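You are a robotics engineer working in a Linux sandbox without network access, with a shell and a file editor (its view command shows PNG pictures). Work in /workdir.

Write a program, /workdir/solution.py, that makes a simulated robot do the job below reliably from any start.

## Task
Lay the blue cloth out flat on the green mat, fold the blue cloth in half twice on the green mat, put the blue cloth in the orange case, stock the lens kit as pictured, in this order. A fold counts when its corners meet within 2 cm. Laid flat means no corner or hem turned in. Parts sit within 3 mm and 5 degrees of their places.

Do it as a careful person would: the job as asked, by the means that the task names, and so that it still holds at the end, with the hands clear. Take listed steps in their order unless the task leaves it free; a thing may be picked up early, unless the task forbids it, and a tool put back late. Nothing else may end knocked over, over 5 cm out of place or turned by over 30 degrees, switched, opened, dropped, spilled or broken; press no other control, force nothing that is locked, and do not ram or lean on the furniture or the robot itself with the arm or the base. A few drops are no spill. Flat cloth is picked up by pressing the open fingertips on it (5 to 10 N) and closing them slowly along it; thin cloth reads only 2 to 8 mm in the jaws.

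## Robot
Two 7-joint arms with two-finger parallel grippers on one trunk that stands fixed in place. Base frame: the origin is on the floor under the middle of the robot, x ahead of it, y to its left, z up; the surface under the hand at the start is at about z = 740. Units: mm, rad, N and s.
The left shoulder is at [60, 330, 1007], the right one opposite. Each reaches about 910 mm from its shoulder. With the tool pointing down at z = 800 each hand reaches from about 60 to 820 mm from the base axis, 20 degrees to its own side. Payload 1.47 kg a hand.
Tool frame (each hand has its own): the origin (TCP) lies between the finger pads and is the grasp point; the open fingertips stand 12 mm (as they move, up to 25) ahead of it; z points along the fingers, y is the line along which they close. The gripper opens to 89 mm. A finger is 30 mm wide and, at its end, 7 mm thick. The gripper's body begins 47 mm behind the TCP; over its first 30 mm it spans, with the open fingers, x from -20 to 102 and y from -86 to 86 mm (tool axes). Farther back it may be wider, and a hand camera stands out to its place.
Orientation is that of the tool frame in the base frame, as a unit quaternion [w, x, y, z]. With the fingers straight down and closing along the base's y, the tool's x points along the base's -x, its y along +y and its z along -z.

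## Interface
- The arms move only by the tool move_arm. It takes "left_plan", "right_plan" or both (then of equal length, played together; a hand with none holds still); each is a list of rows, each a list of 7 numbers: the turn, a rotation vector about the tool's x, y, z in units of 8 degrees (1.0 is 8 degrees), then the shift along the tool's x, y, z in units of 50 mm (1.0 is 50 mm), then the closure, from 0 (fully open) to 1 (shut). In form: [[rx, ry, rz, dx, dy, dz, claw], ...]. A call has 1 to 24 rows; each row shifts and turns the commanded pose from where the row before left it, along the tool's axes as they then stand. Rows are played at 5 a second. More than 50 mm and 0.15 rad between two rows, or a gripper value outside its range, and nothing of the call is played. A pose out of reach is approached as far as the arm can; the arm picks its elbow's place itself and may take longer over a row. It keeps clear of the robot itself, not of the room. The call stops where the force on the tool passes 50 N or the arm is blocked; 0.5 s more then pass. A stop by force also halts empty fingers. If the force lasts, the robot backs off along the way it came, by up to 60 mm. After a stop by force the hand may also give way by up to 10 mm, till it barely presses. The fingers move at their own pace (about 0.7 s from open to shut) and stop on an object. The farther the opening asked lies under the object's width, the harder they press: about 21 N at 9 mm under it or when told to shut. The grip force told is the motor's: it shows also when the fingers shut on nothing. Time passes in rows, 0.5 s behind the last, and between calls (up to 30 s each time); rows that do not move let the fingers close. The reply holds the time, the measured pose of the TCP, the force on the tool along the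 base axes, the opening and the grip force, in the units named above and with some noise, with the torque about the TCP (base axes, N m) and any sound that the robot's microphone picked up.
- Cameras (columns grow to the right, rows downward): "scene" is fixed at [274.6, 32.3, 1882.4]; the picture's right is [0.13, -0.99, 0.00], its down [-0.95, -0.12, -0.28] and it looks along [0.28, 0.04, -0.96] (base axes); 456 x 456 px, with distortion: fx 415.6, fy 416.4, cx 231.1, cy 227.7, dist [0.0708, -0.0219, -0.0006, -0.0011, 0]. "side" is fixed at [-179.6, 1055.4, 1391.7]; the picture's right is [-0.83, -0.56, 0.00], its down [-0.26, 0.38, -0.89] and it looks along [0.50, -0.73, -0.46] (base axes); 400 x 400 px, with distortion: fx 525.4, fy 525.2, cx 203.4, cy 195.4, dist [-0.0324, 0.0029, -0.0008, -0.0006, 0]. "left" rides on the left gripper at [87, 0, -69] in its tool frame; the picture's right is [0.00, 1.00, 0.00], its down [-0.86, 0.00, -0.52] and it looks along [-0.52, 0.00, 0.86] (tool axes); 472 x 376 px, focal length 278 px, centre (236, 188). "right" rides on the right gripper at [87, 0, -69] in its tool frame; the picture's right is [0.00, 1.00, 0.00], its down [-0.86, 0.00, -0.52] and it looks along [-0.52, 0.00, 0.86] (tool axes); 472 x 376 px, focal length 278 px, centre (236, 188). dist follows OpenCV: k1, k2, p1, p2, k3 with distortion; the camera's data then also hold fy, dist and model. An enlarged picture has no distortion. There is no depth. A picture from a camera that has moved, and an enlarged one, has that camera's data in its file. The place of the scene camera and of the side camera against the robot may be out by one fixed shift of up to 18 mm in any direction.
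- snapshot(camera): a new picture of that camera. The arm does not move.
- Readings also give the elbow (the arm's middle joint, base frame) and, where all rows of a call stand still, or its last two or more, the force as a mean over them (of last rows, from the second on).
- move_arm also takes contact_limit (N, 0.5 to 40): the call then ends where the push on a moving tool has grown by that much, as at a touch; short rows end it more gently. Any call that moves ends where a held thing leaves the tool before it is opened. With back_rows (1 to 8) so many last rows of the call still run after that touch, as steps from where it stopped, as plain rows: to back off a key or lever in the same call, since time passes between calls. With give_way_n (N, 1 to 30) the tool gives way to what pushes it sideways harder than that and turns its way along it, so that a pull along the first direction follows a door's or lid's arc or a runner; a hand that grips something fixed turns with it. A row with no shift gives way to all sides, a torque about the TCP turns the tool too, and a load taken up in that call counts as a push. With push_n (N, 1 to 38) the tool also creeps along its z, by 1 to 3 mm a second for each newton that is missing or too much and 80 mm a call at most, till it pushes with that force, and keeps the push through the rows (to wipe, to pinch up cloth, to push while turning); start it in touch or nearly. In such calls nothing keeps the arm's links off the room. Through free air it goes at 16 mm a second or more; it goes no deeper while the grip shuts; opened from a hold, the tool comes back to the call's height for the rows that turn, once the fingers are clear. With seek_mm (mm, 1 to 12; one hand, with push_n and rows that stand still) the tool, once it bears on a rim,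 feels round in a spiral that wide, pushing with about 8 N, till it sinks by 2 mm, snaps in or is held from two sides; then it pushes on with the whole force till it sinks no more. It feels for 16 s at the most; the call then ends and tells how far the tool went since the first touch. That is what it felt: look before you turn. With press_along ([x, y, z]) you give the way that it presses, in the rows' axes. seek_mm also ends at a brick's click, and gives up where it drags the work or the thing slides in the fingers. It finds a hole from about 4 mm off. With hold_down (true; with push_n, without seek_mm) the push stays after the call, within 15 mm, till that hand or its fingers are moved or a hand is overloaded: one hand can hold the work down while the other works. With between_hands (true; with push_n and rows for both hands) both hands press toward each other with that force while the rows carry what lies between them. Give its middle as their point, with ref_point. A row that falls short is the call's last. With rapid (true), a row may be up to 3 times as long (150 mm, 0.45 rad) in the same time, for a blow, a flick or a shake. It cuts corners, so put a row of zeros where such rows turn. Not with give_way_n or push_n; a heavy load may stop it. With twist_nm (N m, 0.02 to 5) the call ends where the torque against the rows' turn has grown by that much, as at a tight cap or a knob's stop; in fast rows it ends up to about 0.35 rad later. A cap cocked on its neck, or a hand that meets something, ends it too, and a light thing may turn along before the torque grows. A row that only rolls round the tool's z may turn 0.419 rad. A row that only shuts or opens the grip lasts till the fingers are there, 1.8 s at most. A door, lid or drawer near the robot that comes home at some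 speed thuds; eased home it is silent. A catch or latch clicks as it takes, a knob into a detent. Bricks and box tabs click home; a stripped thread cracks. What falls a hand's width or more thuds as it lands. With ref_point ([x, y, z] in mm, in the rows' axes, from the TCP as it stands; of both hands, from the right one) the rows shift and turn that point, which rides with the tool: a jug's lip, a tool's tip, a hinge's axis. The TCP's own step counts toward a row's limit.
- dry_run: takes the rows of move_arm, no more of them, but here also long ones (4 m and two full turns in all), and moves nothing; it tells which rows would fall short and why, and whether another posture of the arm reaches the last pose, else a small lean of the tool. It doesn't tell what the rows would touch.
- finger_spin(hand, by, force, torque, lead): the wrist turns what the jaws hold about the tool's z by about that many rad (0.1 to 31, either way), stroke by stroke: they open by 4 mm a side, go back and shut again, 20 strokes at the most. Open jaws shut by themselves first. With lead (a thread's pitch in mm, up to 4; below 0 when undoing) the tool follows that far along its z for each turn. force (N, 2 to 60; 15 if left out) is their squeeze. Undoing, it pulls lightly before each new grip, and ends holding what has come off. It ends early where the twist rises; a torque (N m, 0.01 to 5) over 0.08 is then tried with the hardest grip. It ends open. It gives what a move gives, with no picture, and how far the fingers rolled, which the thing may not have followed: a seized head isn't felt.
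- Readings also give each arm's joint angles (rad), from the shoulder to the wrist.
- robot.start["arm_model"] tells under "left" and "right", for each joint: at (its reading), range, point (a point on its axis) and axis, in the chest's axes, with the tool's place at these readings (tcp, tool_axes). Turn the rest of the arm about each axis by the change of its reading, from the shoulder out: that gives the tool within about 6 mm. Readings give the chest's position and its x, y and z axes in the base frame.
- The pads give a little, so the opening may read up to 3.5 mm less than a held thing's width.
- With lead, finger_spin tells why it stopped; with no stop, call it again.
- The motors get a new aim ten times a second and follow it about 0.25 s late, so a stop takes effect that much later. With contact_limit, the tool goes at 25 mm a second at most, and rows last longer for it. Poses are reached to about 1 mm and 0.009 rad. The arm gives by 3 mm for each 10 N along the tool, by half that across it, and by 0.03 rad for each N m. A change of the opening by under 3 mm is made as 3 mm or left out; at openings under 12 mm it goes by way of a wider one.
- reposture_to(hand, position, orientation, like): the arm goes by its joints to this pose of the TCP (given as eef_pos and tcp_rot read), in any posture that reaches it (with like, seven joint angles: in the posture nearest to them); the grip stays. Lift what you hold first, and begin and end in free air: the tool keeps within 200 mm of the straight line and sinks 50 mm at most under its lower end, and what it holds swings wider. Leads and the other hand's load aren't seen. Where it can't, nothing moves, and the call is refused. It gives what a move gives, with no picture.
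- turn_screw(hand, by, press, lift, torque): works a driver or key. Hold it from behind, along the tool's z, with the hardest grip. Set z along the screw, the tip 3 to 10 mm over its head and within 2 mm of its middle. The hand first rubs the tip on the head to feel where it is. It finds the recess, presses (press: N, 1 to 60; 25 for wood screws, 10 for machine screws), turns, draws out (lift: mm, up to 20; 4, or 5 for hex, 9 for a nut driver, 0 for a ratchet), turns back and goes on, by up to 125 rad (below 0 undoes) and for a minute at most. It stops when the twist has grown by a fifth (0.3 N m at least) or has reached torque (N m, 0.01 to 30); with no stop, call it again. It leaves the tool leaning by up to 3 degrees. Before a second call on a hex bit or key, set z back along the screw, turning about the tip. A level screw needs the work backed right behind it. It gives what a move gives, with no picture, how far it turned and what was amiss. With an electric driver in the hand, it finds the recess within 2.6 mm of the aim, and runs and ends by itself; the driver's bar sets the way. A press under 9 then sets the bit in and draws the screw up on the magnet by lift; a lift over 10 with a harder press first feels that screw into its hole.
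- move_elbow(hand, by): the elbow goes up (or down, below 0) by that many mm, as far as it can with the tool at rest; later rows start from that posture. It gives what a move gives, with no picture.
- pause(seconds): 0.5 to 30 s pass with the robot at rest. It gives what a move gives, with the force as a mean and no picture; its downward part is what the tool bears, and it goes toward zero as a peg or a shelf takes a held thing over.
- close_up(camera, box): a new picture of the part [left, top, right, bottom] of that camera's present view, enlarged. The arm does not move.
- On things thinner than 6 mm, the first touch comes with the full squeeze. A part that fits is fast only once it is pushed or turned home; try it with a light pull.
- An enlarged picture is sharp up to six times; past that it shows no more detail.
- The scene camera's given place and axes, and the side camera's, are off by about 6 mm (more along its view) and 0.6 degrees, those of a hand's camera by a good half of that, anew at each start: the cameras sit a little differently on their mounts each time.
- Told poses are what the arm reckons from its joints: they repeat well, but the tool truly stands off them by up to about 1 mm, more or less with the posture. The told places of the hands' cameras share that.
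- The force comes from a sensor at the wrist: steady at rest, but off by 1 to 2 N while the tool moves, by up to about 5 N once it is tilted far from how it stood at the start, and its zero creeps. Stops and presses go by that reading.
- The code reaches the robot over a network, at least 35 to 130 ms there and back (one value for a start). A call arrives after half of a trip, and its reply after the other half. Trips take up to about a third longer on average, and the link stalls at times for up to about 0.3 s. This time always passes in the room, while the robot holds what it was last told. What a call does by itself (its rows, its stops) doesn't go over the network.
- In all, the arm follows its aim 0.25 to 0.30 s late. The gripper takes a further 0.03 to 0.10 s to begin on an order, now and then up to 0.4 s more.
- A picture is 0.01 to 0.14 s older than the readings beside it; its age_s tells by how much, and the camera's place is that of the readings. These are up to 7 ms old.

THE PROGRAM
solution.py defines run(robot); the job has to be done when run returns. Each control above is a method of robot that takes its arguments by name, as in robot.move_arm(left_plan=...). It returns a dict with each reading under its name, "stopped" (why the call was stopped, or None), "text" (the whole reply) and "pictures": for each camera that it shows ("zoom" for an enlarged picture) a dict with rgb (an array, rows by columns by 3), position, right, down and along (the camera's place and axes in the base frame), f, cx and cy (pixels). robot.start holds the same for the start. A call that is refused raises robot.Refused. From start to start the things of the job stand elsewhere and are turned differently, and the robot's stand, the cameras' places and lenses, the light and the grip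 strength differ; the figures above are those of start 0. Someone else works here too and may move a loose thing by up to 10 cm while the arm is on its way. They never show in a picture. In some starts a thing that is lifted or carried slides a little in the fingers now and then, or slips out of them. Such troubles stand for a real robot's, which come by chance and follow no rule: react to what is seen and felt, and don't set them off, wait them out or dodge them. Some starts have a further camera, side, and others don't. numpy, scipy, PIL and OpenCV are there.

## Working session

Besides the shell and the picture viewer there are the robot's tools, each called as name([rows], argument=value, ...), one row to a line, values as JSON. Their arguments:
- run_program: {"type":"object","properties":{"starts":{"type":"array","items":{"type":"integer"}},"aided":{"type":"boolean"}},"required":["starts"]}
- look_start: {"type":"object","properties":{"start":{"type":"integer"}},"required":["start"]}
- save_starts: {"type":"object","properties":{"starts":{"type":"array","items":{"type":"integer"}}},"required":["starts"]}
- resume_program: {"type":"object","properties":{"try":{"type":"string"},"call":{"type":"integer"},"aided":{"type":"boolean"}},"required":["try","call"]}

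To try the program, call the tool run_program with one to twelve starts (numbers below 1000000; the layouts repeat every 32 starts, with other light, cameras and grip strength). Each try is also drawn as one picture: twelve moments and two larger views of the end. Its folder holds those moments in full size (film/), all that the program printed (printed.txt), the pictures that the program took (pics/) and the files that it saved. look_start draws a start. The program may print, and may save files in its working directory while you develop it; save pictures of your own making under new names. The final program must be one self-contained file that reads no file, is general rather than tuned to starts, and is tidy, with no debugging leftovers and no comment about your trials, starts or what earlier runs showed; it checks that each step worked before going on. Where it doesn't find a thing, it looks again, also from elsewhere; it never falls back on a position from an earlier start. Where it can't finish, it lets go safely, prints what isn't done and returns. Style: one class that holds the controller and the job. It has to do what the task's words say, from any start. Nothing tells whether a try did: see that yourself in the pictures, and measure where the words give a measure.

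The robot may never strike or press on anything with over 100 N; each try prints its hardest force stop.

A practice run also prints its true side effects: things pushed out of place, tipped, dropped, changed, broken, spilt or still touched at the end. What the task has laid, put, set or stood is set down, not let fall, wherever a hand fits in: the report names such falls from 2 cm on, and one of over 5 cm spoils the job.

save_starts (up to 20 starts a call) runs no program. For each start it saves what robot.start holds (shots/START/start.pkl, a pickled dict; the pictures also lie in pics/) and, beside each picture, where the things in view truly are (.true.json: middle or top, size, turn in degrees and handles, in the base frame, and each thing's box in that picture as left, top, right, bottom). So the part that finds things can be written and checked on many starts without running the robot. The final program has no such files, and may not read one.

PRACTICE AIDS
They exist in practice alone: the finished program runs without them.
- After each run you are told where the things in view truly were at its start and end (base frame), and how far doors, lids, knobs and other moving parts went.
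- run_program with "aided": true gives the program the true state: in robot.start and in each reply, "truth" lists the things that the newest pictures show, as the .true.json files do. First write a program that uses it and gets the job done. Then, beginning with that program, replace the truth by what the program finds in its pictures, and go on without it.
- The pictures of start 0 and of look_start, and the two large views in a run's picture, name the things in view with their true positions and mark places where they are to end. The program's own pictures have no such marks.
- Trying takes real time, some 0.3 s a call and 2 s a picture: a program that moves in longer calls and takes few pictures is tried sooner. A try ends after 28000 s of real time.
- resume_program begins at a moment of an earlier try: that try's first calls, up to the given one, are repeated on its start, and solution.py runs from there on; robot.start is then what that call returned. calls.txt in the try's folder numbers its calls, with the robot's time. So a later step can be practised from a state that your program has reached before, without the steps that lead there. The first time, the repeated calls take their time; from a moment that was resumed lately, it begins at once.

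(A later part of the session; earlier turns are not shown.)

```bash
cd /workdir; cat src/g_parts.py src/i_fold.py
```

```text
    # ------------------------------------------------------------------------------ the parts

    def others(self, part):
        """The rims of the parts other than this one."""
        return np.concatenate([circle(point, 0, other.radius, 12)[:, :2] for other, point in self.parts.items() if other != part])

    def grip_yaw(self, part, point, tilt):
        """The yaw that leaves the fingers most room round a part."""
        rims = np.vstack([self.others(part), border(self.case.corners(*CASE_HALF), 20)])
        outward = azimuth("right", point)

        def merit(yaw):
            room = Frame(point, yaw).outside(rims, 17 + tilt / 2, part.radius + 26).min()
            reach = reach_margin("right", grip_pose(point, CARRY + part.grip_height, yaw, tilt))
            return min(room, 15) + min(reach, 20) - 0.03 * abs(yaw - outward)

        return max(outward + np.arange(-90, 91, 10), key=merit)

    def hover(self, part, point, yaw, tilt):
        """Bring the right hand to the height at which it carries a part, above a point."""
        pose = grip_pose(point, CARRY + part.grip_height, yaw, tilt)
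        self.move(right=[self.raised("right", tip_of(pose)[2] - TABLE), pose])

    def locate(self, part, tilt):
        """Hover over a part and find its exact place; tell the yaw to take it with."""
        for _ in range(5):
            aim = self.parts[part]
            yaw = self.grip_yaw(part, aim, tilt)
            self.opening["right"] = FULL_OPENING
            self.hover(part, aim, yaw, tilt)
            point, score = find_part(self.picture("right"), part, aim, 120)
            if score < (0.6 if dist(point, aim) < 15 else 0.95):
                self.search_part(part)
                continue
            self.parts[part] = point
            if dist(point, aim) < 15:
                exact = fit_part(self.zoom("right", point, part.height), part, point)
                self.parts[part] = point if exact is None else exact
                return yaw
        raise Trouble(f"the {part.name} is not where it seemed to be")

    def holds(self, part):
        return self.opening["right"] == 0 and -9 < self.width("right") - 2 * part.radius < 3

    def check_part(self, part):
        if not self.holds(part):
            raise Trouble(f"the {part.name} is not in the fingers")

    def pick(self, part, tilt):
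        """Take a standing part with the right hand and lift it."""
        yaw = self.locate(part, tilt)
        point = self.parts[part]
        self.opening["right"] = 2 * part.radius + 22
        self.move(step=20, right=grip_pose(point, part.height + 25, yaw, tilt))
        if self.feel("right", grip_pose(point, part.grip_height, yaw, tilt), 4):
            raise Trouble(f"the fingers met something at the {part.name}")
        self.set_jaws(right=0)
        self.check_part(part)
        self.move(step=25, right=lifted(self.pose("right"), CARRY))
        return yaw

    def bring(self, part, point, yaw, tilt):
        self.move(step=30, right=grip_pose(point, CARRY + part.grip_height, yaw, tilt))
        self.check_part(part)

    def release(self, part):
        """Open the fingers a little and lift them off a part."""
        self.set_jaws(right=2 * part.radius + 14)
        pose = self.pose("right")
        self.move(step=20, right=lifted(pose, max(TABLE + CARRY + part.grip_height - tip_of(pose)[2] - 12, 0)))

    def stand(self, part, point, yaw, tilt):
        """Set the held part down on the mat."""
        self.bring(part, point, yaw, tilt)
        self.move(step=20, right=grip_pose(point, part.grip_height + 30, yaw, tilt))
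        self.feel("right", grip_pose(point, part.grip_height - 8, yaw, tilt), 3)
        self.parts[part] = point
        self.release(part)

    def free_spot(self, part, cloth):
        """A place on the mat where a part is in nothing's way."""
        spots = grid(self.mat(0).mean(0) - [150, 0], (120, (self.left_edge - self.right_edge) / 2 - 30), (10, 10))
        spots = spots[[reach_margin("right", grip_pose(spot, CARRY + part.grip_height, 0, 0)) > 20 for spot in spots]]
        rooms = [self.out_of_the_way(spots, cloth), gaps(spots, self.others(part)) - 40, gaps(spots, self.obstacles) - 45,
                 self.case.outside(spots, *CASE_HALF) - 45, spots[:, 0] - self.front - 25, spots[:, 1] - self.right_edge - 25]
        return spots[np.argmax(np.min(rooms, 0))]

    def make_room(self, cloth):
        """Stand aside the parts that are in the cloth's way."""
        def stand_aside(part):
            tilt = self.lean_for("right", azimuth("right", self.parts[part]), self.parts[part], height=CARRY + part.grip_height)[0]
            self.pick(part, tilt)
            spot = self.free_spot(part, cloth)
            self.stand(part, spot, self.grip_yaw(part, spot, tilt), tilt)

        for part in sorted(PARTS, key=lambda part: self.out_of_the_way(self.parts[part], cloth)):
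            if self.out_of_the_way(self.parts[part], cloth) < 0:
                self.persist(f"Moving the {part.name} aside", 4, lambda: stand_aside(part), lambda: self.release(part))
        self.park("right")

    def hole(self, part):
        return self.case.at(HOLE_ROW, part.hole)

    def sight_hole(self, part, yaw, tilt):
        """Bring the held part over its hole and find the hole's exact place; tell the yaw to set it in with."""
        for _ in range(4):
            yaw, hole = nearest(self.case.angle + 90, yaw, 180), self.hole(part)
            self.bring(part, hole, yaw, tilt)
            exact = fit_hole(self.zoom("right", hole, FOAM_TOP), part, hole)
            if exact is not None:
                self.case = Frame(self.case.centre + exact - hole, self.case.angle)
                return yaw
            self.move(step=30, right=self.raised("right", 280))
            case, score = find_case(self.picture("right"), self.case.centre, 130)
            if score > 1.2:
                self.case = case
        raise Trouble(f"the hole for the {part.name} is not to be seen")

    def sink(self, part, yaw, tilt):
        """Lower the held part into its hole, tapping round that place where it meets the foam.

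        A part that has slid in the fingers lands early in the hole too: a tap beside the hole tells which it was.
        """
        rings = [radius * heading(angle) for radius, step in ((0, 360), (1.3, 60), (2.5, 30)) for angle in range(0, 360, step)]
        foam, clear = 0.0, FOAM_TOP + 26
        for offset in [rings[0], 8 * self.case.ahead, *rings]:
            floor = grip_pose(self.hole(part) + offset, CASE_FLOOR + part.grip_height, yaw, tilt)
            self.move(step=15, right=[lifted(self.pose("right"), floor[2] + clear - self.pose("right")[2]), lifted(floor, clear)])
            self.feel("right", lifted(floor, -4), 2.5, step=4)
            self.check_part(part)
            level = self.pose("right")[2] - floor[2]
            if level < max(foam - 14, 5):
                return
            foam, clear = max(foam, level), max(foam, level) + (5 if foam else 26)
        raise Trouble(f"the {part.name} does not go into its hole")

    def seat(self, part):
        """Take a part and set it into its hole in the foam."""
        hole, height = self.hole(part), CARRY + part.grip_height
        yaw = nearest(self.case.angle + 90, azimuth("right", hole), 180)
        tilt = max(self.lean_for("right", azimuth("right", self.parts[part]), self.parts[part], height=height)[0],
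                   self.lean_for("right", yaw, hole, height=height)[0])
        self.pick(part, tilt)
        self.sink(part, self.sight_hole(part, yaw, tilt), tilt)
        self.parts[part] = self.hole(part)
        self.release(part)
        self.check_seat(part)

    def check_seat(self, part):
        view = self.zoom("right", self.hole(part), CASE_FLOOR + part.height)
        point, score = find_part(view, part, self.hole(part), 20, CASE_FLOOR)
        if score < 0.5 or dist(point, self.hole(part)) > 4.5:
            raise Trouble(f"the {part.name} does not sit in its hole")

    def stock(self):
        for part in PARTS:
            self.persist(f"Stocking the {part.name}", 4, lambda: self.seat(part), lambda: self.release(part))
        self.park("right")

    def persist(self, step, tries, attempt, tidy):
        """Try a step till it works, tidying up after each try that does not."""
        for _ in range(tries):
            try:
                return attempt()
            except Trouble as trouble:
                self.tell(f"{step}: {trouble}.")
                tidy()
        raise Trouble(f"{step} did not work")


    # ------------------------------------------------------------------------------ folding

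    def toe_pose(self, ahead, side, height, opening=0.0):
        """The right hand's pose at the brink, leaning toward the table, with its lower fingertip at that place."""
        forward, up = opening / 2 * heading(40)
        return tip_pose(self.brink.at(ahead + forward, side), height + up, 90, 0, -40)

    def feel_brink(self):
        """Find the table's front edge with a fingertip."""
        self.opening["right"] = self.PINCH_SPAN
        self.park("left")
        self.move(step=30, right=self.way_to("right", self.toe_pose(-40, -22, -26, self.PINCH_SPAN)))
        goal = self.toe_pose(20, -22, -26, self.PINCH_SPAN)
        if not self.feel("right", goal, 2.5, step=4):
            raise Trouble("the fingertip did not meet the table's edge")
        self.brink = Frame(self.brink.at(18 + self.pose("right")[0] - goal[0], 0), 0)
        self.move(step=30, right=[self.toe_pose(-40, -22, height, self.PINCH_SPAN) for height in (-26, 130)])

    def fold_once(self, cloth):
        """Lift the flat cloth by its middle line, and lay it down with its hems just over the table's edge."""
        square, sides, poses = cloth.frame(self.work.angle), {hand: 128 * left for hand, left in SIDE.items()}, {}
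        self.opening.update({hand: FULL_OPENING for hand in HANDS})
        self.move(**{hand: self.way_to(hand, self.reaching(hand, square.at(0, side), 150, square.angle + 90))
                     for hand, side in sides.items()})
        for hand, side in sides.items():
            below = self.cloth_below(hand)
            far, near = (below.edge(square, 0, sign, side - 8 * SIDE[hand]) for sign in (FAR, NEAR))
            hem = below.edge(square, 1, SIDE[hand], 0)
            if abs(far - near - CLOTH_SIDE) > 14 or abs(far + near) > 30 or abs(hem - side) > 40:
                raise Trouble("the cloth does not lie where it did")
            poses[hand] = self.reaching(hand, square.at((far + near) / 2, hem - 22 * SIDE[hand]), 0, square.angle + 90)
        self.pinch(**poses)
        sides = {hand: left * dist(*map(tip_of, poses.values())) / 2 for hand, left in SIDE.items()}
        self.move(step=20, **{hand: self.raised(hand, 150) for hand in HANDS})
        self.carry(self.brink, sides, [(-25, 160, 0), (-25, 75, 0)], 25)
        self.carry(self.brink, sides, [(40, 70, 20), (82, 52, 30), (114, 18, 32)], 15)
        self.cloth_place = self.brink.at(60, 0)
        self.slip_off(*HANDS)

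    def fold_again(self, cloth):
        """Lift the folded cloth across its middle, by its hems and by its crease, and lay it down sideways."""
        strip = Frame(self.brink.at(60, self.brink.local(cloth.box().mean(0))[1]), 0)
        self.move(left=self.way_to("left", tip_pose(strip.at(50, 0), 130, 0)))
        below = self.cloth_below("left")
        middle = self.brink.local(strip.centre)[1] + np.mean([below.edge(strip, 1, sign, ahead) for sign in (1, -1) for ahead in (-35, 35)])
        hems, crease = (60 + below.edge(strip, 0, sign, 0) for sign in (NEAR, FAR))
        self.note(hems, crease, middle)
        if not -32 < hems < -4 or abs(crease - hems - CLOTH_SIDE / 2) > 16:
            raise Trouble("the hems do not lie just over the table's edge")
        span, side = self.PINCH_SPAN, middle - 22
        self.opening["right"] = span
        self.move(right=self.way_to("right", self.toe_pose(-45, side, 20, span)))
        self.move(step=10, right=[self.toe_pose(ahead, side, -26, span) for ahead in (-40, -2)])
        self.move(step=4, right=self.toe_pose(1, side, -3, span))
        rows = []
        for opening in np.linspace(span, 0, 8)[1:]:
            self.opening["right"] = opening
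            rows.append(self.row("right", shift=(0, -span / 14, 0)))
        self.play({"right": rows + [self.row("right")] * 3})
        self.check_hold("right")
        self.pinch(left=tip_pose(self.brink.at(crease - 22, middle), 0, 0))
        stations = [(1, middle, 25, 0), (30, middle, 155, 0), (50, -70, 155, 20), (50, -70, 130, 25),
                    (50, -20, 105, 30), (50, 50, 40, 35), (50, 90, 16, 35), (50, 115, 16, 35)]
        self.move(step=15, right=[self.toe_pose(ahead, side - 22, height) for ahead, side, height, _ in stations],
                  left=[tip_pose(self.brink.at(ahead + crease - 26, side), height, 0, 0, -roll) for ahead, side, height, roll in stations])
        self.check_hold(*HANDS)
        self.cloth_place = self.brink.at(110, 55)
        self.slip_off(*HANDS)

    def put_in_case(self, cloth):
        """Take the folded cloth by the back of its last fold and lay it into the case."""
        piece, way = cloth.frame(-90), self.packing_way()
        stations = [(80, 190, -25), (80, 125, -25), (30, 100, -30), (-45, CASE_FLOOR + 18, -30)]
        tilts = {hand: self.tilt_through(hand, way, 0, stations, self.tilt_through(hand, piece, 0, [(-75, 0, 0), (-30, 130, 0)], 0))
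                 for hand in HANDS}
        hand, other = sorted(HANDS, key=tilts.get)
        yaw, tilt = piece.angle + 90, tilts[hand] and max(tilts[hand], 8)
        self.park(other)
        self.move(**{hand: self.way_to(hand, tip_pose(piece.at(-30, 0), 130, yaw, tilt))})
        below = self.cloth_below(hand)
        back, middle = below.edge(piece, 0, NEAR, 0), np.mean([below.edge(piece, 1, sign, -40) for sign in (1, -1)])
        if dist(below.centre, cloth.centre) > 15:
            raise Trouble("the cloth does not lie where it did")
        self.pinch(44, 25, 22 * piece.ahead, **{hand: tip_pose(piece.at(back + 12, middle), 0, yaw, tilt, -4)})
        self.carry(piece, {hand: middle}, [(20, 160, 0)], 20)
        self.carry(way, {hand: 0}, [(-40, 220, 0)], 25)
        case, score = find_case(self.picture(hand), self.case.centre, 130)
        self.note(case, score)
        if score > 1.2:
            self.case = case
        self.cloth_place = self.packing_way().centre
        self.carry(self.packing_way(), {hand: 0}, stations, 15)
        self.slip_off(hand)

    def lies_on_mat(self, cloth):
        x, y = cloth.outline.T
        return x.min() > self.front + 3 and y.max() < self.left_edge - 3 and self.case.outside(cloth.outline, *CASE_HALF).min() > 0

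    def lies_in_case(self, cloth):
        return self.packing_way().outside(cloth.outline, 99, 99).max() < 0

    def pack_cloth(self):
        """Look at the cloth and take it one step further, till it lies folded in the case."""
        folds, setbacks = 0, 0
        for _ in range(self.goes):
            cloth = self.look_at_cloth()
            if folds and not cloth.is_folded(folds):
                folds = folds - 1 if cloth.is_folded(folds - 1) else 0
            if folds == 2 and self.lies_in_case(cloth):
                return
            if setbacks > 1 or folds == 2 and not self.lies_on_mat(cloth):
                folds = 0
            try:
                if folds == 2:
                    self.put_in_case(cloth)
                elif folds == 1:
                    folds = 2
                    self.fold_again(cloth)
                elif cloth.is_folded(0) and self.lies_on_mat(cloth) and setbacks < 2:
                    folds = 1
                    self.fold_once(cloth)
                else:
                    self.open_cloth(cloth, afresh=setbacks > 1)
                setbacks = 0
            except Trouble as trouble:
                self.tell(f"Handling the cloth: {trouble}.")
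                setbacks += 1
            self.put_cloth_down()
        raise Trouble("the cloth did not get folded and into the case")
```

```bash
cd /workdir; cat src/h_cloth.py; cat tools/dev.py
```

```text
    # ------------------------------------------------------------------------------ holding cloth

    def look_at_cloth(self):
        """The whole cloth as seen from above. It is sought first where it was left."""
        places = [self.cloth_place, self.work.centre, self.case.centre, self.work.at(0, 250), self.case.centre - [200, 0]]
        for _ in range(7):
            place = places.pop(0)
            hand, other = HANDS if place[1] > max(self.case.centre[1] + 110, -150) else HANDS[::-1]
            self.park(other)
            try:
                cloth = self.see_cloth(self.look_down(hand, place, 580, self.work.angle), place, 330)
            except Trouble:
                places.append(place)
                continue
            self.cloth_place = cloth.box().mean(0)
            if not cloth.cut_off or dist(place, self.cloth_place) < 20:
                return cloth
            places.insert(0, self.cloth_place)
        raise Trouble("the cloth is not to be seen")

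    def cloth_below(self, hand):
        """The cloth as a hovering hand sees it round its fingertips."""
        return self.see_cloth(self.picture(hand), tip_of(self.pose(hand)), 220)

    def holds_cloth(self, hand):
        return 0.7 < self.width(hand) < 30 and self.opening[hand] == 0

    def check_hold(self, *hands):
        for hand in hands:
            if not self.holds_cloth(hand):
                raise Trouble(f"the {hand} hand does not hold the cloth")

    def touch_down(self, clear, poses):
        """Bring the fingertips down at these poses till they touch, from that height on gently."""
        self.move(**{hand: self.way_to(hand, lifted(pose, clear)) for hand, pose in poses.items()})
        for hand, pose in poses.items():
            if not self.feel(hand, lifted(pose, -14), 2.5):
                raise Trouble("the fingers did not meet the table")

    def pinch(self, span=PINCH_SPAN, clear=20.0, drift=(0, 0), **poses):
        """Press the open fingertips on the cloth at these poses and gather it between them, drifting meanwhile."""
        self.opening.update({hand: span for hand in poses})
        self.touch_down(clear, poses)
        rows = {hand: [self.row(hand)] * 2 for hand in poses}
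        for opening in np.linspace(span, 0, 10)[1:]:
            for hand in poses:
                self.opening[hand] = opening
                rows[hand].append(self.row(hand, shift=[*drift, 0] @ self.axes(hand) / 9))
        self.play({hand: rows[hand] + [self.row(hand)] * 2 for hand in poses}, push_n=7)
        for _ in range(2):
            if max(map(self.width, poses)) > 14:
                self.play({hand: [self.row(hand)] * 3 for hand in poses}, push_n=7)
        self.move(step=15, **{hand: self.raised(hand, 25) for hand in poses})
        self.check_hold(*poses)

    def can_pinch(self, point):
        """Whether the fingers have level ground round a point: on the mat, or on the floor of the case."""
        compartment = Frame(self.case.at(COMPARTMENT, 0), self.case.angle)
        return point[0] > self.front + 28 and (self.case.outside(point, *CASE_HALF) > 38 or compartment.outside(point, 58, 58) < 0)

    def edge_pose(self, hand, point, along, inward):
        """The pose for a pinch that makes a tuck along the hem, just beyond a point of it."""
        point = point + 18 * along + (self.HEM + self.PINCH_SPAN / 2) * inward
        yaw = nearest(bearing(along), self.work.angle + 90, 180)
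        tilt, margin = self.lean_for(hand, yaw, point)
        if margin < 8 or not self.can_pinch(point):
            raise Trouble(f"the hem is out of the {hand} hand's reach")
        return tip_pose(point, 0, yaw, tilt)

    @staticmethod
    def tilt_through(hand, frame, side, stations, tilt):
        """The least tilt, from this one on, with which a hand reaches stations (ahead, height, roll) of a place."""
        while tilt < 40 and min(reach_margin(hand, tip_pose(frame.at(ahead, side), height, frame.angle + 90, tilt, roll))
                                for ahead, height, roll in stations) < 20:
            tilt += 2
        return tilt

    def carry(self, frame, sides, stations, step):
        """Take the hands abreast through stations (ahead, height, roll) of a place."""
        tilts = {hand: self.tilt_through(hand, frame, side, stations, self.pose(hand)[4]) for hand, side in sides.items()}
        self.move(step=step, **{hand: [tip_pose(frame.at(ahead, side), height, frame.angle + 90, tilts[hand], roll)
                                       for ahead, height, roll in stations] for hand, side in sides.items()})
        self.check_hold(*sides)

    def hang(self, span, right, stations):
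        """Lift the cloth by both hands and draw it taut between them; tell where they then are."""
        self.carry(self.work, {"right": right, "left": right + span - 30}, stations, 30)
        pose = self.pose("left")
        pose[:2] += (30 + max(CLOTH_SIDE - span, 35)) * self.work.left
        self.feel("left", pose, 2.5)
        self.check_hold(*HANDS)
        return {"right": right, "left": self.work.local(tip_of(self.pose("left")))[1] - 5}

    def shake(self):
        """Flap the hanging cloth, so that what clings to it falls free."""
        swings = [35, 35, -35, -35, 35, 35, -35, -35, 0, 0, 0]
        self.play({hand: [self.row(hand, shift=[*swing * self.work.ahead, 0] @ self.axes(hand)) for swing in swings] for hand in HANDS})
        self.check_hold(*HANDS)

    def lay_away(self, span, right=-132.0):
        """Hang the cloth and lay it down away from the robot, so that its free edge lies near."""
        sides = self.hang(span, right, [(-90, 300, 0), (-245, 300, 0)])
        if self.shaking:
            self.shake()
        self.carry(self.work, sides, [(-245, 280, 0), (-100, 210, 0), (125, 10, 0)], 25)
        self.put_cloth_down()
        self.free_side = NEAR

    def lay_toward(self, span):
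        """Hang the cloth and lay it down toward the robot, so that its free edge lies far."""
        sides = self.hang(span, -132.0, [(-40, 280, -15), (130, 280, -35)])
        self.carry(self.work, sides, [(130, 255, -35), (40, 215, -35), (-110, 70, -20), (-165, 35, 0)], 20)
        self.opening.update({hand: FULL_OPENING for hand in HANDS})
        self.move(step=10, **{hand: self.pose(hand) - [*(30 * self.work.ahead), 0, 0, 0, 0] for hand in HANDS})
        self.put_cloth_down()
        self.free_side = FAR

    def drag(self, cloth, side):
        """Slide the spread cloth by the fingertips at two corners; this pulls out ridges behind them."""
        work, yaw = self.work, self.work.angle + 90
        length = np.clip(CLOTH_SIDE / 2 - np.max(work.local(cloth.outline)[:, 0] * side), 65, 140)
        poses, shifts = {}, {}
        for hand, left in SIDE.items():
            outward = side * work.ahead + left * work.left
            point = cloth.farthest(outward) - 27 * outward
            if side == NEAR:
                length = min(length, point[0] - self.front - 12)
            shifts[hand] = side * work.ahead + 0.04 * left * work.left
            poses[hand] = tip_pose(point, 0, yaw, self.lean_for(hand, yaw, point, point + length * shifts[hand])[0])
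        if length < 25:
            return
        self.opening.update(left=0, right=0)
        self.touch_down(20, poses)
        steps = int(length / 9) + 1
        self.play({hand: [self.row(hand)] * 2 + [self.row(hand, shift=[*shifts[hand] * length / steps, 0] @ self.axes(hand))] * steps
                   for hand in HANDS}, push_n=3)
        self.move(**{hand: self.raised(hand, 130) for hand in HANDS})

    def slip_off(self, *hands):
        """Open the leaning fingers a little and draw them back off the cloth."""
        self.set_jaws(**{hand: 24 for hand in hands})
        self.move(step=15, **{hand: self.pose(hand) - [*45 * self.axes(hand)[:, 2], 0, 0, 0] for hand in hands})

    def put_cloth_down(self):
        """Lay whatever the hands hold of the cloth on the mat, let go, and lift the hands clear."""
        work, holding = self.work, [hand for hand in HANDS if self.holds_cloth(hand)]
        if any(tip_of(self.pose(hand))[2] > TABLE + 45 for hand in holding):
            hand, other = HANDS if "left" in holding else HANDS[::-1]
            self.set_jaws(**{other: FULL_OPENING})
            self.park(other)
            stations = [(-130, 400), (-110, 280), (70, 20)]
            self.move(step=30, **{hand: [self.raised(hand, 350)] + [self.reaching(hand, work.at(ahead, 0), height, work.angle + 45)
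                                                                    for ahead, height in stations]})
            self.cloth_place, holding = work.centre, [hand]
        if holding:
            self.set_jaws(**{hand: self.PINCH_SPAN + 15 for hand in holding})
        low = [hand for hand in HANDS if tip_of(self.pose(hand))[2] < TABLE + 120]
        if low:
            self.move(**{hand: self.raised(hand, 130) for hand in low})
        self.opening.update({hand: FULL_OPENING for hand in HANDS})

    # ------------------------------------------------------------------------------ laying flat

    def take_anywhere(self, hand, cloth):
        """Pinch the cloth, at its likeliest corner if the hand can get at that."""
        grips = [(corner.doubt, corner.point + 30 * corner.inward, corner.inward) for corner in cloth.corners]
        grips += [(20 + depth / 10, point + depth * inward, inward)
                  for depth in (30, 60) for point, inward in map(cloth.along_outline, cloth.outline[::45])]
        choices = []
        for doubt, point, inward in grips:
            yaw = nearest(bearing(inward) + 90, azimuth(hand, point), 180)
            tilt, margin = self.lean_for(hand, yaw, point)
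            if margin > 10 and self.can_pinch(point):
                choices.append((doubt + self.chance.uniform(0, 1), tip_pose(point, 0, yaw, tilt)))
        if not choices:
            raise Trouble("the cloth is out of reach")
        self.pinch(clear=60, **{hand: min(choices, key=lambda choice: choice[0])[1]})
        self.move(step=35, **{hand: self.raised(hand, 110)})

    def draw_out(self, cloth):
        """Hang the cloth from the left hand by a corner, and lay it out in a line, lowest corner first."""
        work = self.work
        self.park("right")
        self.take_anywhere("left", cloth)
        end = min(225, self.left_edge - 55 - work.centre[1])
        stations = [(end - 265, 300), (end - 395, 430), (end - 375, 375), (end - 245, 300), (end, 30)]
        way = [self.reaching("left", work.at(-20, side), height, work.angle) for side, height in stations]
        self.move(step=35, left=way[:2])
        self.check_hold("left")
        self.move(step=25, left=way[2:])
        self.check_hold("left")

    def take_side_edge(self):
        """Pinch the drawn-out cloth with the right hand half-way along an edge of its trailing corner.

        Stretched between that point and the opposite corner, the cloth lets two neighbouring
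        corners hang free. Returns the distance between the hands, or None if no edge lies free.
        """
        work, held = self.work, tip_of(self.pose("left"))[:2]
        cloth = self.see_cloth(self.look_from("right", work.at(-60, -150), 330, work.at(-20, -50)), work.at(-20, -20), 250)
        tips = [corner for corner in cloth.corners if dist(corner.point, held) > 270 and corner.doubt < 5]
        if tips:
            tip = max(tips, key=lambda corner: dist(corner.point, held) - 15 * corner.doubt)
            across, spots = perp(unit(held - tip.point)), []
            for way in (1, -1):
                run = cloth.hem_length(tip.point, way)
                point, inward = cloth.along_outline(tip.point, way * np.clip(run - 15, 100, 150))
                point = point + 26 * inward
                spots.append((min(run, 170) + abs((point - tip.point) @ across) - 400 * cloth.creased(point, 35), point))
            point = max(spots, key=lambda spot: spot[0])[1]
        else:
            point, inward = cloth.along_outline(max(cloth.outline, key=lambda point: dist(point, held)))
            point = point + 28 * inward
        if dist(point, held) < 170 or unit(held - point) @ work.left < 0.7 or not self.can_pinch(point):
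            return None
        yaw = nearest(bearing(held - point), work.angle + 90)
        self.pinch(clear=40, right=tip_pose(point, 0, yaw, max(self.lean_for("right", yaw, point)[0], 15)))
        return dist(point, held)

    def free_hem(self, cloth):
        """The poses for both hands on the best free stretch of hem; None if there is none."""
        good = [corner for corner in cloth.corners if corner.doubt < 3.2]
        options = []
        for corner in good:
            for way, along, inward in ((1, *corner.edges), (-1, *corner.edges[::-1])):
                first, run = (corner.point, along, inward), cloth.hem_length(corner.point, way)
                if run > 190 and corner.doubt < 2.4:
                    point, normal = cloth.along_outline(corner.point, way * min(run - 5, self.hem_span))
                    options.append((2 * corner.doubt + 4 + (300 - run) / 40, way, first, (point, way * perp(normal), normal)))
                for other in good:
                    back, across = other.edges[::-way]
                    span = dist(corner.point, other.point)
                    if 190 < span < CLOTH_SIDE + 15:
                        facing = min(along @ (other.point - corner.point), back @ (corner.point - other.point)) / span
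                        if facing > 0.75:
                            options.append((corner.doubt + other.doubt + 8 * (1 - facing), way, first, (other.point, back, across)))
        for _, way, *ends in sorted(options, key=lambda option: option[0]):
            right, left = ends[::way * NEAR]
            if unit(left[0] - right[0]) @ self.work.left < 0.45:
                continue
            try:
                poses = {"right": self.edge_pose("right", *right), "left": self.edge_pose("left", *left)}
            except Trouble:
                continue
            if dist(right[0], left[0]) < 250 and poses["right"][4] < 20:
                poses["right"] = tip_pose(tip_of(poses["right"]), 0, poses["right"][3], 20)
            return poses
        return None

    def lay_anew(self, cloth):
        """Take the spread cloth by the corners of its free edge, lay it down from the other side and pull it smooth."""
        side, square = self.free_side, cloth.frame(self.work.angle)
        corners = {hand: cloth.farthest(side * square.ahead + left * square.left) for hand, left in SIDE.items()}
        poses = {hand: self.edge_pose(hand, corners[hand], -left * square.left, -side * square.ahead) for hand, left in SIDE.items()}
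        self.pinch(**poses)
        (self.lay_toward if side == NEAR else self.lay_away)(dist(*map(tip_of, poses.values())))
        cloth = self.look_at_cloth()
        if cloth.is_spread():
            self.drag(cloth, self.free_side)

    def open_cloth(self, cloth, afresh):
        """One go at opening the cloth further; `afresh` rules out the grips that only improve on how it lies."""
        self.cloth_place = self.work.centre
        if self.case.outside(cloth.centre, *CASE_HALF) < 20:
            self.park("left")
            return self.take_anywhere("right", cloth)
        if cloth.is_spread() and not afresh:
            if cloth.outline[:, 0].min() < self.front + 5:
                return self.drag(cloth, FAR)
            return self.lay_anew(cloth)
        poses = None if afresh else self.free_hem(cloth)
        if poses:
            self.pinch(**poses)
            return self.lay_away(dist(*map(tip_of, poses.values())))
        self.draw_out(cloth)
        span = self.take_side_edge()
        if span:
            self.lay_away(span, right=-90)


# ---- development harness
import time as _time
np.set_printoptions(precision=1,suppress=True,linewidth=220)
def _rect(c,size,yaw): return Frame(np.array(c[:2],float),yaw).corners(size[0]/2,size[1]/2)
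class Dev(Job):
    def __init__(s,robot):
        super().__init__(robot); s.f=open('log.txt','w'); s.T={}; s.n=0; s.shots=0; s.t0=_time.time(); s.upd(robot.start)
        if 'left_eef_pos' not in s.state: s.act('pause',seconds=.5)
        for h in HANDS:
            if s.width(h)<12: s.opening[h]=0
            elif s.width(h)<85: s.opening[h]=s.width(h)
    def upd(s,r):
        for x in r.get('truth',[]) or []: s.T[x['name']]=x
    def log(s,*a): print(*a,file=s.f,flush=True)
    def act(s,control,**k):
        r=super().act(control,**k); s.n+=1; s.upd(r)
        import sys; fr=sys._getframe(1); names=[]
        while fr and len(names)<9:
            if fr.f_code.co_name not in('<lambda>','play','travel','act','run','<module>','<listcomp>','<dictcomp>') and 'self' in fr.f_locals and isinstance(fr.f_locals['self'],Job): names.append(fr.f_code.co_name)
            fr=fr.f_back
        if control=='pause': pass
        elif 'left_eef_pos' in r:
            hs=[h for h in HANDS if h+'_plan' in k or k.get('hand')==h]
            s.log(s.n,'t%.0f'%r['time'],'<'.join(names[:3]),*['%s%s F%s w%.1f'%(h[0].upper(),np.round(np.r_[tip_of(s.pose(h))-[0,0,740],s.pose(h)[3:]]).astype(int).tolist(),np.round(r[h+'_contact_force']).astype(int).tolist(),r[h+'_width']) for h in hs],(r['stopped'] or '')[:100])
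        else:
            c=[x for x in r.get('truth',[]) or [] if x['name']=='blue cloth']
            s.log(s.n,control,*([np.array(c[0]['own_corners']).astype(int).tolist(),c[0]['lies_open'],c[0]['top_z']] if c else []))
        return r
    def sink(s,part,yaw,tilt):
        t=s.T[part.name]; g=s.pose('right')[:3]+13*s.axes('right')[:,2]; c=s.T['lens kit case']; F=Frame(g[:2],yaw)
        s.log('## inhand',part.name,F.local(t['centre']),'z %.1f'%(t['foot_top_z'][0]+part.grip_height-g[2]),'tilt',t['tilt'],'hole err',F.local(s.hole(part))-F.local(Frame(np.array(c['centre'][:2]),c['yaw']).at(HOLE_ROW,part.hole)))
        n=s.n
        try: super().sink(part,yaw,tilt)
        finally: s.taps.append((s.n-n)//2); s.log('## taps',(s.n-n)//2)
    taps=[]
    story=[]
    def tell(s,t): s.log('## TELL',t); s.story.append('!')
    def note(s,*a): s.log('## note',*[round(x,1) if isinstance(x,float) else x for x in a])
    def look_at_cloth(s):
        cl=super().look_at_cloth(); t=s.T.get('blue cloth')
        if t:
            g=tgaps(s); b=cl.box(); s.last=(t['lies_open'],g)
            s.log('## LOOK open %.2f gaps'%t['lies_open'],g,'sides',sides(cl),'gap %.0f'%gaps(border(b,30),cl.outline).max(),'area %.2f'%(cl.area/9e4),[k for k in range(3) if cl.is_folded(k)],'top',t['top_z']-740)
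            s.story.append('%d'%(t['lies_open']*100) if g[1]>45 else '[%d]'%g[1] if g[-1]>70 else '[[%d]]'%g[-1])
            if g[1]<45: s.keep('fold',cl=cl.outline,truth=t,view=s.zoomed(cl))
        return cl
    def zoomed(s,cl): return None
    kept=[]
    def keep(s,name,**k):
        import pickle; s.kept.append((name,s.n,k)); pickle.dump(s.kept,open('kept.pkl','wb'))
    def save(s,name,im): s.shots+=1; cv2.imwrite('v%02d_%d_%s.jpg'%(s.shots,s.n,name),im)
    def show(s,cl,name):
        im=cl.plan.rgb[:,:,::-1].copy(); im=np.clip(im*(150/max(np.percentile(im,90),1)),0,255).astype(np.uint8)
        P=lambda p:tuple(int(round(v)) for v in cl.plan.pixels(p))
        if 'blue cloth' in s.T:
            for t in s.T['blue cloth']['own_corners']: cv2.circle(im,P(t),6,(255,255,255),1)
        if s.work: cv2.polylines(im,[np.array([P(p) for p in s.work.corners(150,150)])],True,(90,90,90),1)
        for c in cl.corners[:4]:
            for e,L in zip(c.edges,c.lengths): cv2.line(im,P(c.point),P(c.point+e*min(L,40)),(0,255,255),1)
        H,W=im.shape[:2]; im=np.ascontiguousarray(im.transpose(1,0,2)[::-1,::-1])
        for c in cl.corners[:4]:
            x,y=P(c.point-c.inward*20); cv2.putText(im,'%.1f'%c.doubt,(H-y-14,W-x+5),cv2.FONT_HERSHEY_SIMPLEX,.6,(0,0,0),2)
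        if 'blue cloth' in s.T: cv2.putText(im,'%.2f'%s.T['blue cloth']['lies_open'],(5,W-10),cv2.FONT_HERSHEY_SIMPLEX,1,(255,255,255),2)
        s.save(name,im)
    def true_layout(s):
        T=s.T; m=T['green mat']; M=_rect(m['top'],m['size'],m['yaw']); c=T['lens kit case']; s.case=Frame(np.array(c['centre'][:2]),c['yaw'])
        s.front,s.right_edge,s.left_edge=M[:,0].min(),M[:,1].min(),M[:,1].max()
        l=T.get('leaflet',{'centre':[m['top'][0]+205,m['top'][1]-200],'size':[420,193],'yaw':-90})
        s.obstacles=np.vstack([border(_rect(l['centre'],l['size'],l['yaw']),30),border(s.case.corners(*CASE_HALF),20)])
        s.parts={p:np.array(T[p.name]['centre'][:2]) for p in PARTS if p.name in T}
        s.work=s.choose_work_place(); s.brink=s.choose_brink(); s.log('work',s.work,s.brink)
_dev=[]
_init=Cloth.__init__
def _traced(self,*a,**k):
    _init(self,*a,**k)
    if _dev:
        import sys; _dev[0].show(self,sys._getframe(2).f_code.co_name[:12])
Cloth.__init__=_traced
def dev(robot):
    j=Dev(robot); _dev.append(j); return j
def resumed(robot):
    j=dev(robot); j.cameras={h:(np.zeros(6),np.array([92.,120,95])) for h in HANDS}; j.act('snapshot',camera='scene'); j.true_layout(); return j

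def _story(name,letter):
    old=getattr(Job,name)
    def new(s,*a,**k):
        if hasattr(s,'story'): s.story.append(letter); s.log('## '+name)
        return old(s,*a,**k)
    setattr(Job,name,new)
for _n,_l in dict(draw_out='D',lay_away='A',lay_toward='T',drag='g',fold_once='F',fold_again='G',put_in_case='C').items(): _story(_n,_l)
def guarded(j,f):
    try: f()
    except Exception as e:
        import traceback; j.log(traceback.format_exc()); j.story.append(repr(e))
    print(' '.join(j.story),'%.0fs'%(_time.time()-j.t0))
```

```bash
cd /workdir; cat tools/lib.py exp.py; cat tools/mk.sh tools/lg.sh tools/v.sh tools/pm.sh; ls runs | tail -30
```

```text
def tgaps(j):
    C=np.array(j.T['blue cloth']['own_corners']); return sorted(int(np.linalg.norm(C[a]-C[b])) for a in range(4) for b in range(a))
def sides(cl): b=cl.box(); return np.round([dist(b[0],b[1]),dist(b[1],b[2])]).tolist()
def edge_pinch(j,inward,grips,depth=34,out=10,roll=4,push=7):
    span=depth+out; P={}
    for h,(edge,yaw,tilt) in grips.items():
        j.opening[h]=span
        P[h]=tip_pose(edge+inward*(depth-out)/2,0,yaw,tilt,np.sign(heading(yaw+90)@inward)*roll)
    j.touch_down(25,P)
    j.play({h:[j.row(h)]*2 for h in P},push_n=push)
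    rows={h:[] for h in P}; n=10
    for o in np.linspace(span,0,n+1)[1:]:
        for h in P: j.opening[h]=o; rows[h].append(j.row(h,shift=j.axes(h).T@[*(inward*.5*span/n),0]))
    j.play({h:rows[h]+[j.row(h)]*3 for h in P},push_n=push)
SG={'left':1,'right':-1}
def book(F,beta,H,lean,arm=75,tilt=-10):
    """F.centre: middle between the grips"""
    return {h:tip_pose(F.at(0,SG[h]*arm*np.sin(np.radians(beta))),H[h] if isinstance(H,dict) else H,F.angle+SG[h]*beta,tilt,-SG[h]*lean[h]) for h in HANDS}
def go(j,L,step): j.move(step=step,**{h:[p[h] for p in L] for h in HANDS}); j.check_hold(*HANDS)
def side(j): j.act('close_up',camera='side',box=getattr(j,"sb",[20,110,220,310]))
def note(j,name,F=None):
    j.act('snapshot',camera='scene'); C=np.array(j.T['blue cloth']['own_corners']); 
    j.log('##',name,np.round(C-[*C.mean(0)[:2],740]).astype(int).tolist(),'mean',C.mean(0)[:2].round(),'max',tgaps(j)[-1],'top',j.T['blue cloth']['top_z'])
def inline(S,phi,H,roll,A,tilt,gap=0):
    """S.centre spine; left half along S.left; right half swung by phi (0 open, 180 shut) through the near side"""
    d=S.angle-90-phi
    pr=S.centre+A['right']*heading(d)-gap*S.ahead
    k=np.cos(np.radians(phi))
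    return {'left':tip_pose(S.at(0,A['left']),H,S.angle+90,tilt['left'],roll),
            'right':tip_pose(pr,H,S.angle+90-phi,tilt['right']*(1 if phi>90 else 0)*(-k),roll*k)}
def loc(j,name,F):
    j.act('snapshot',camera='scene'); C=np.array(j.T['blue cloth']['own_corners']); 
    j.log('##',name,np.round(np.c_[F.local(C),C[:,2]-740]).astype(int).tolist(),'max',tgaps(j)[-1],'top',j.T['blue cloth']['top_z'])
def jaw(G,h,a,hh,w,r,side,fing=1,tilt=-10):
    """pose with the toe of the inner (fing=1), outer (-1) finger or the middle (0) at (a,hh)"""
    c=np.array([np.cos(np.radians(r)),np.sin(np.radians(r))])*w/2*fing
    return tip_pose(G.at(a-c[0],side),hh-c[1],G.angle+SG[h]*90,tilt,-SG[h]*r)
def glide(j,keys,n,**opt):
    """keys: list of (opening,{hand:pose}); n rows between the keys"""
    hs=list(keys[0][1]); last={h:(j.pose(h)[:3],j.axes(h)) for h in hs}; rows={h:[] for h in hs}
    for w,P in keys:
        for h in hs:
            j.opening[h]=w; (p,ax),new=last[h],tool_axes(*P[h][3:])
            rows[h].append(j.row(h,Rotation.from_matrix(ax.T@new).as_rotvec(),ax.T@(P[h][:3]-p))); last[h]=P[h][:3],new
    return j.play({h:rows[h]+[j.row(h)]*n for h in hs},**opt)
def dry(j,**ways):
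    rec=[]; old=j.play; j.play=lambda rows,**o: rec.append(rows)
    j.travel({h:np.atleast_2d(w) for h,w in ways.items()},1000); j.play=old
    rows=rec[0]
    def pack(h):
        return rows[h]
    return j.robot.dry_run(**{h+'_plan':rows[h][:24] for h in rows}),len(next(iter(rows.values())))
def cl_loc(j,name,F):
    j.act('snapshot',camera='scene'); C=np.array(j.T['blue cloth']['own_corners']); L=np.c_[F.local(C),C[:,2]-740]
    j.log('##',name,np.round(L-[*L.mean(0)[:2],0]).astype(int).tolist(),'mean',L.mean(0)[:2].round(),'max',tgaps(j)[-1],'top',j.T['blue cloth']['top_z']-740); return tgaps(j)[-1]
def try_carry(j,hand,angle,depth=34,shift=0,stations=None,push=None,yaw=None,dest=None,roll=-4):
    """grip the piece's edge on the side opposite to `angle`, carry, lay down toward that side"""
    cloth=j.look_at_cloth(); piece=cloth.frame(angle); j.park('left' if hand=='right' else 'right')
    back=cloth.edge(piece,0,NEAR,0); span=depth+10
    g=[cl_loc(j,'before',piece)]
    j.pinch(span,25,span/2*piece.ahead,**{hand:tip_pose(piece.at(back+depth-span/2,shift),0,piece.angle+90,0,roll)}); g.append(cl_loc(j,'pinched',piece)); side(j)
    j.carry(piece,{hand:shift},[(20,160,0)],20); g.append(cl_loc(j,'hang',piece)); side(j)
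    way=Frame(np.array(dest[:2],float),dest[2])
    j.carry(way,{hand:shift},[(40,190,-10)],25)
    j.carry(way,{hand:shift},stations or [(80,190,-25),(80,121,-25),(30,96,-30),(-45,18,-30)],15); g.append(cl_loc(j,'laid',way)); side(j)
    j.slip_off(hand); j.put_cloth_down(); g.append(cl_loc(j,'free',way)); j.cloth_place=way.centre
    j.story.append(str(g))
def carry2(j,depth,shift,roll,hand='right',dest=(480,80,-90),slack=6):
    cloth=j.look_at_cloth(); piece=cloth.frame(-90); j.park('left')
    back=cloth.edge(piece,0,NEAR,0); span=depth+10; L=150-depth
    g=[cl_loc(j,'before',piece)]
    j.pinch(span,25,span/2*piece.ahead,**{hand:tip_pose(piece.at(back+depth-span/2,shift),0,piece.angle+90,0,-4)}); g.append(cl_loc(j,'pinched',piece))
    a=back+depth
    j.carry(piece,{hand:shift},[(a+20,45,-roll),(a+60,100,-roll),(a+80,150,-roll)],15); g.append(cl_loc(j,'hang',piece)); side(j)
    way=Frame(np.array(dest[:2],float),dest[2])
    j.carry(way,{hand:shift},[(60,150,-roll)],25)
    j.carry(way,{hand:shift},[(60,L+5,-roll),(75-50,L-30,-roll),(75-L+slack,18,-min(roll,35))],15); g.append(cl_loc(j,'laid',way))
    j.slip_off(hand); j.put_cloth_down(); g.append(cl_loc(j,'free',way)); j.cloth_place=way.centre
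    j.story.append(str(g)); return g[-1]
def toe_clamp(j,side,span=50):
    j.opening["right"]=span
    j.move(right=j.way_to("right", j.toe_pose(-45, side, 20, span)))
    j.move(step=10, right=[j.toe_pose(ahead, side, -26, span) for ahead in (-40, -2)])
    j.move(step=4, right=j.toe_pose(1, side, -3, span)); rows=[]
    for opening in np.linspace(span, 0, 8)[1:]:
        j.opening["right"] = opening; rows.append(j.row("right", shift=(0, -span / 14, 0)))
    j.play({"right": rows + [j.row("right")] * 3}); j.check_hold("right")
def lay2(j,a,crease=130,middle=-27.5):
    stations = [(1, middle, 25, 0), (30, middle, 155, 0), (a, -70, 155, 20), (a, -70, 130, 25),(a, -20, 105, 30), (a, 50, 40, 35), (a, 90, 16, 35), (a, 115, 16, 35)]
    j.move(step=15, right=[j.toe_pose(ahead, side - 22, height) for ahead, side, height, _ in stations],
              left=[tip_pose(j.brink.at(ahead + crease - 26, side), height, 0, 0, -roll) for ahead, side, height, roll in stations])
    j.cloth_place = j.brink.at(60, 55); j.slip_off(*HANDS); j.put_cloth_down()
def carry3(j,off,tilt=0,dest=(480,80,-90),roll=40):
    """off: the clamp's distance from the loose end"""
    cloth=j.look_at_cloth(); piece=cloth.frame(0); j.park('left'); B=j.brink
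    end=B.local(piece.at(-60,cloth.edge(piece,1,-1,-50)))[1]; g=[cl_loc(j,'before',B)]
    toe_clamp(j,end+off); g.append(cl_loc(j,'clamped',B)); sh=off-75
    P=Frame(B.at(0,end+75),0)
    j.move(step=15,right=[tip_pose(P.at(a,sh),h,90,t,-r) for a,h,t,r in((1,25,0,40),(60,110,tilt/2,roll),(90,175,tilt,roll))]); g.append(cl_loc(j,'hang',B)); side(j)
    way=Frame(np.array(dest[:2],float),dest[2])
    j.move(step=20,right=tip_pose(way.at(60,sh),175,way.angle+90,tilt,-roll)); side(j)
    j.move(step=15,right=[tip_pose(way.at(a,sh),h,way.angle+90,t,-r) for a,h,t,r in((60,135,tilt,roll),(25,100,tilt*.7,35),(-35,40,tilt*.2,35),(-62,16,0,35))]); g.append(cl_loc(j,'laid',way))
    j.slip_off('right'); j.put_cloth_down(); g.append(cl_loc(j,'free',way)); j.cloth_place=way.centre
    j.story.append(str(g)); return g[-1]
def two(j,L,step=15,D=104,off=-22,rr=40):
    def R(a,s,h): return tip_pose(j.brink.at(a,s+off),h,90,0,-rr)
    j.move(step=step,right=[R(a,s,h) for a,s,h,_ in L],left=[tip_pose(j.brink.at(a+D,s),h,0,0,-r) for a,s,h,r in L])
def grab_spine(j,angle,depth=34,hand='right',shift=0):
    cloth=j.look_at_cloth(); piece=cloth.frame(angle); j.park('left' if hand=='right' else 'right')
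    front=cloth.edge(piece,0,FAR,0); span=depth+10; cl_loc(j,'before',piece)
    j.pinch(span,25,-span/2*piece.ahead,**{hand:tip_pose(piece.at(front-depth+span/2,shift),0,piece.angle+90,0,4)}); cl_loc(j,'pinched',piece)
    return piece,front-depth
def run(robot):
    j=resumed(robot); j.sb=[130,130,290,290]; B=j.brink=Frame(np.array([355.8,85]),0); a=50
    def f():
        two(j,[(1,-27,25,0),(30,-27,155,0)])
        for name,k in (('base',{}),('roll60',dict(rr=60,D=106)),('off10',dict(off=-10)),('off34',dict(off=-34)),('slack',dict(D=94)),('taut',dict(D=112)),('roll70',dict(rr=70,D=108))):
            two(j,[(a,-70,155,20),(a,-70,130,25),(a,-20,105,30),(a,50,40,35),(a,90,16,35)],**k); g=[cl_loc(j,name,B)]
            two(j,[(a,115,16,35)],**k); g.append(cl_loc(j,' drag',B))
            two(j,[(a,125,9,30)],**k); g.append(cl_loc(j,' low',B))
            j.story.append(name+str(g)); two(j,[(a,40,120,20),(a,0,175,10)],**k)
    guarded(j,f)
#!/bin/bash
cd /workdir; cat src/[a-y]_*.py tools/dev.py tools/lib.py ${1:-exp.py} > solution.py; python3 -c "import ast;ast.parse(open('solution.py').read())"
#!/bin/bash
cd /workdir; cat $(ls -d runs/* | tail -1)/log.txt | grep -v -E "snapshot|close_up|touch_down|^work" | cut -c1-${1:-130}
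#!/bin/bash
# v.sh cols width nper [regex] [run]: montage of dev pictures of the last run
cd /workdir; N=${5:-$(ls runs | tail -1 | cut -d_ -f1)}
python3 - "$N" "$@" <<'P'
import sys,glob,re; sys.path.insert(0,'tools')
from mont import *
N,cols,w,per=sys.argv[1],*map(int,sys.argv[2:5]); pat=sys.argv[5] if len(sys.argv)>5 else ''
ims=[];L=[]
for d in sorted(glob.glob(f'runs/{N}_*'),key=lambda d:int(re.findall(r'start(\d+)',d)[0])):
    fs=[f for f in sorted(glob.glob(d+'/v[0-9]*.jpg')) if re.search(pat,f)]
    if not fs and pat: continue
    if per>0: fs=fs[:per]
    if per<0: fs=fs[per:]
    for f in fs: ims.append(cv2.imread(f)); L.append(d.split('_')[-1][5:]+':'+f.split('/')[-1][4:-4])
    for k in range(abs(per)-len(fs)): ims.append(np.zeros((9,9,3),np.uint8)); L.append('')
cv2.imwrite('view/a.png',montage(ims,cols,L,(w,w)))
P
#!/bin/bash
# pm.sh cols width regex [last n]: montage of the last pictures of the last run folder
cd /workdir; python3 - "$@" <<'P'
import sys,glob,re; sys.path.insert(0,'tools')
from mont import *
d=sorted(glob.glob('runs/*'))[-1]
cols,w,pat=int(sys.argv[1]),int(sys.argv[2]),sys.argv[3]; n=int(sys.argv[4]) if len(sys.argv)>4 else 99
fs=[f for f in sorted(glob.glob(d+'/pics/*.png')) if re.search(pat,f.split('/')[-1]) and not f.split('/')[-1].startswith('000')][-n:]
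cv2.imwrite('view/a.png',montage([cv2.imread(f) for f in fs],cols,[f.split('/')[-1] for f in fs],(w,int(w*.8))))
P
052_start53
052_start60
052_start63
053_start10
053_start7
054_start1
054_start11
054_start12
054_start2
054_start3
054_start4
054_start5
054_start6
054_start8
054_start9
055_start0
055_start1
055_start12
055_start14
055_start3
055_start5
056_start24
057_start14
058_start14
059_start14
060_start14
061_start14
062_start14
063_start14
064_start14
```

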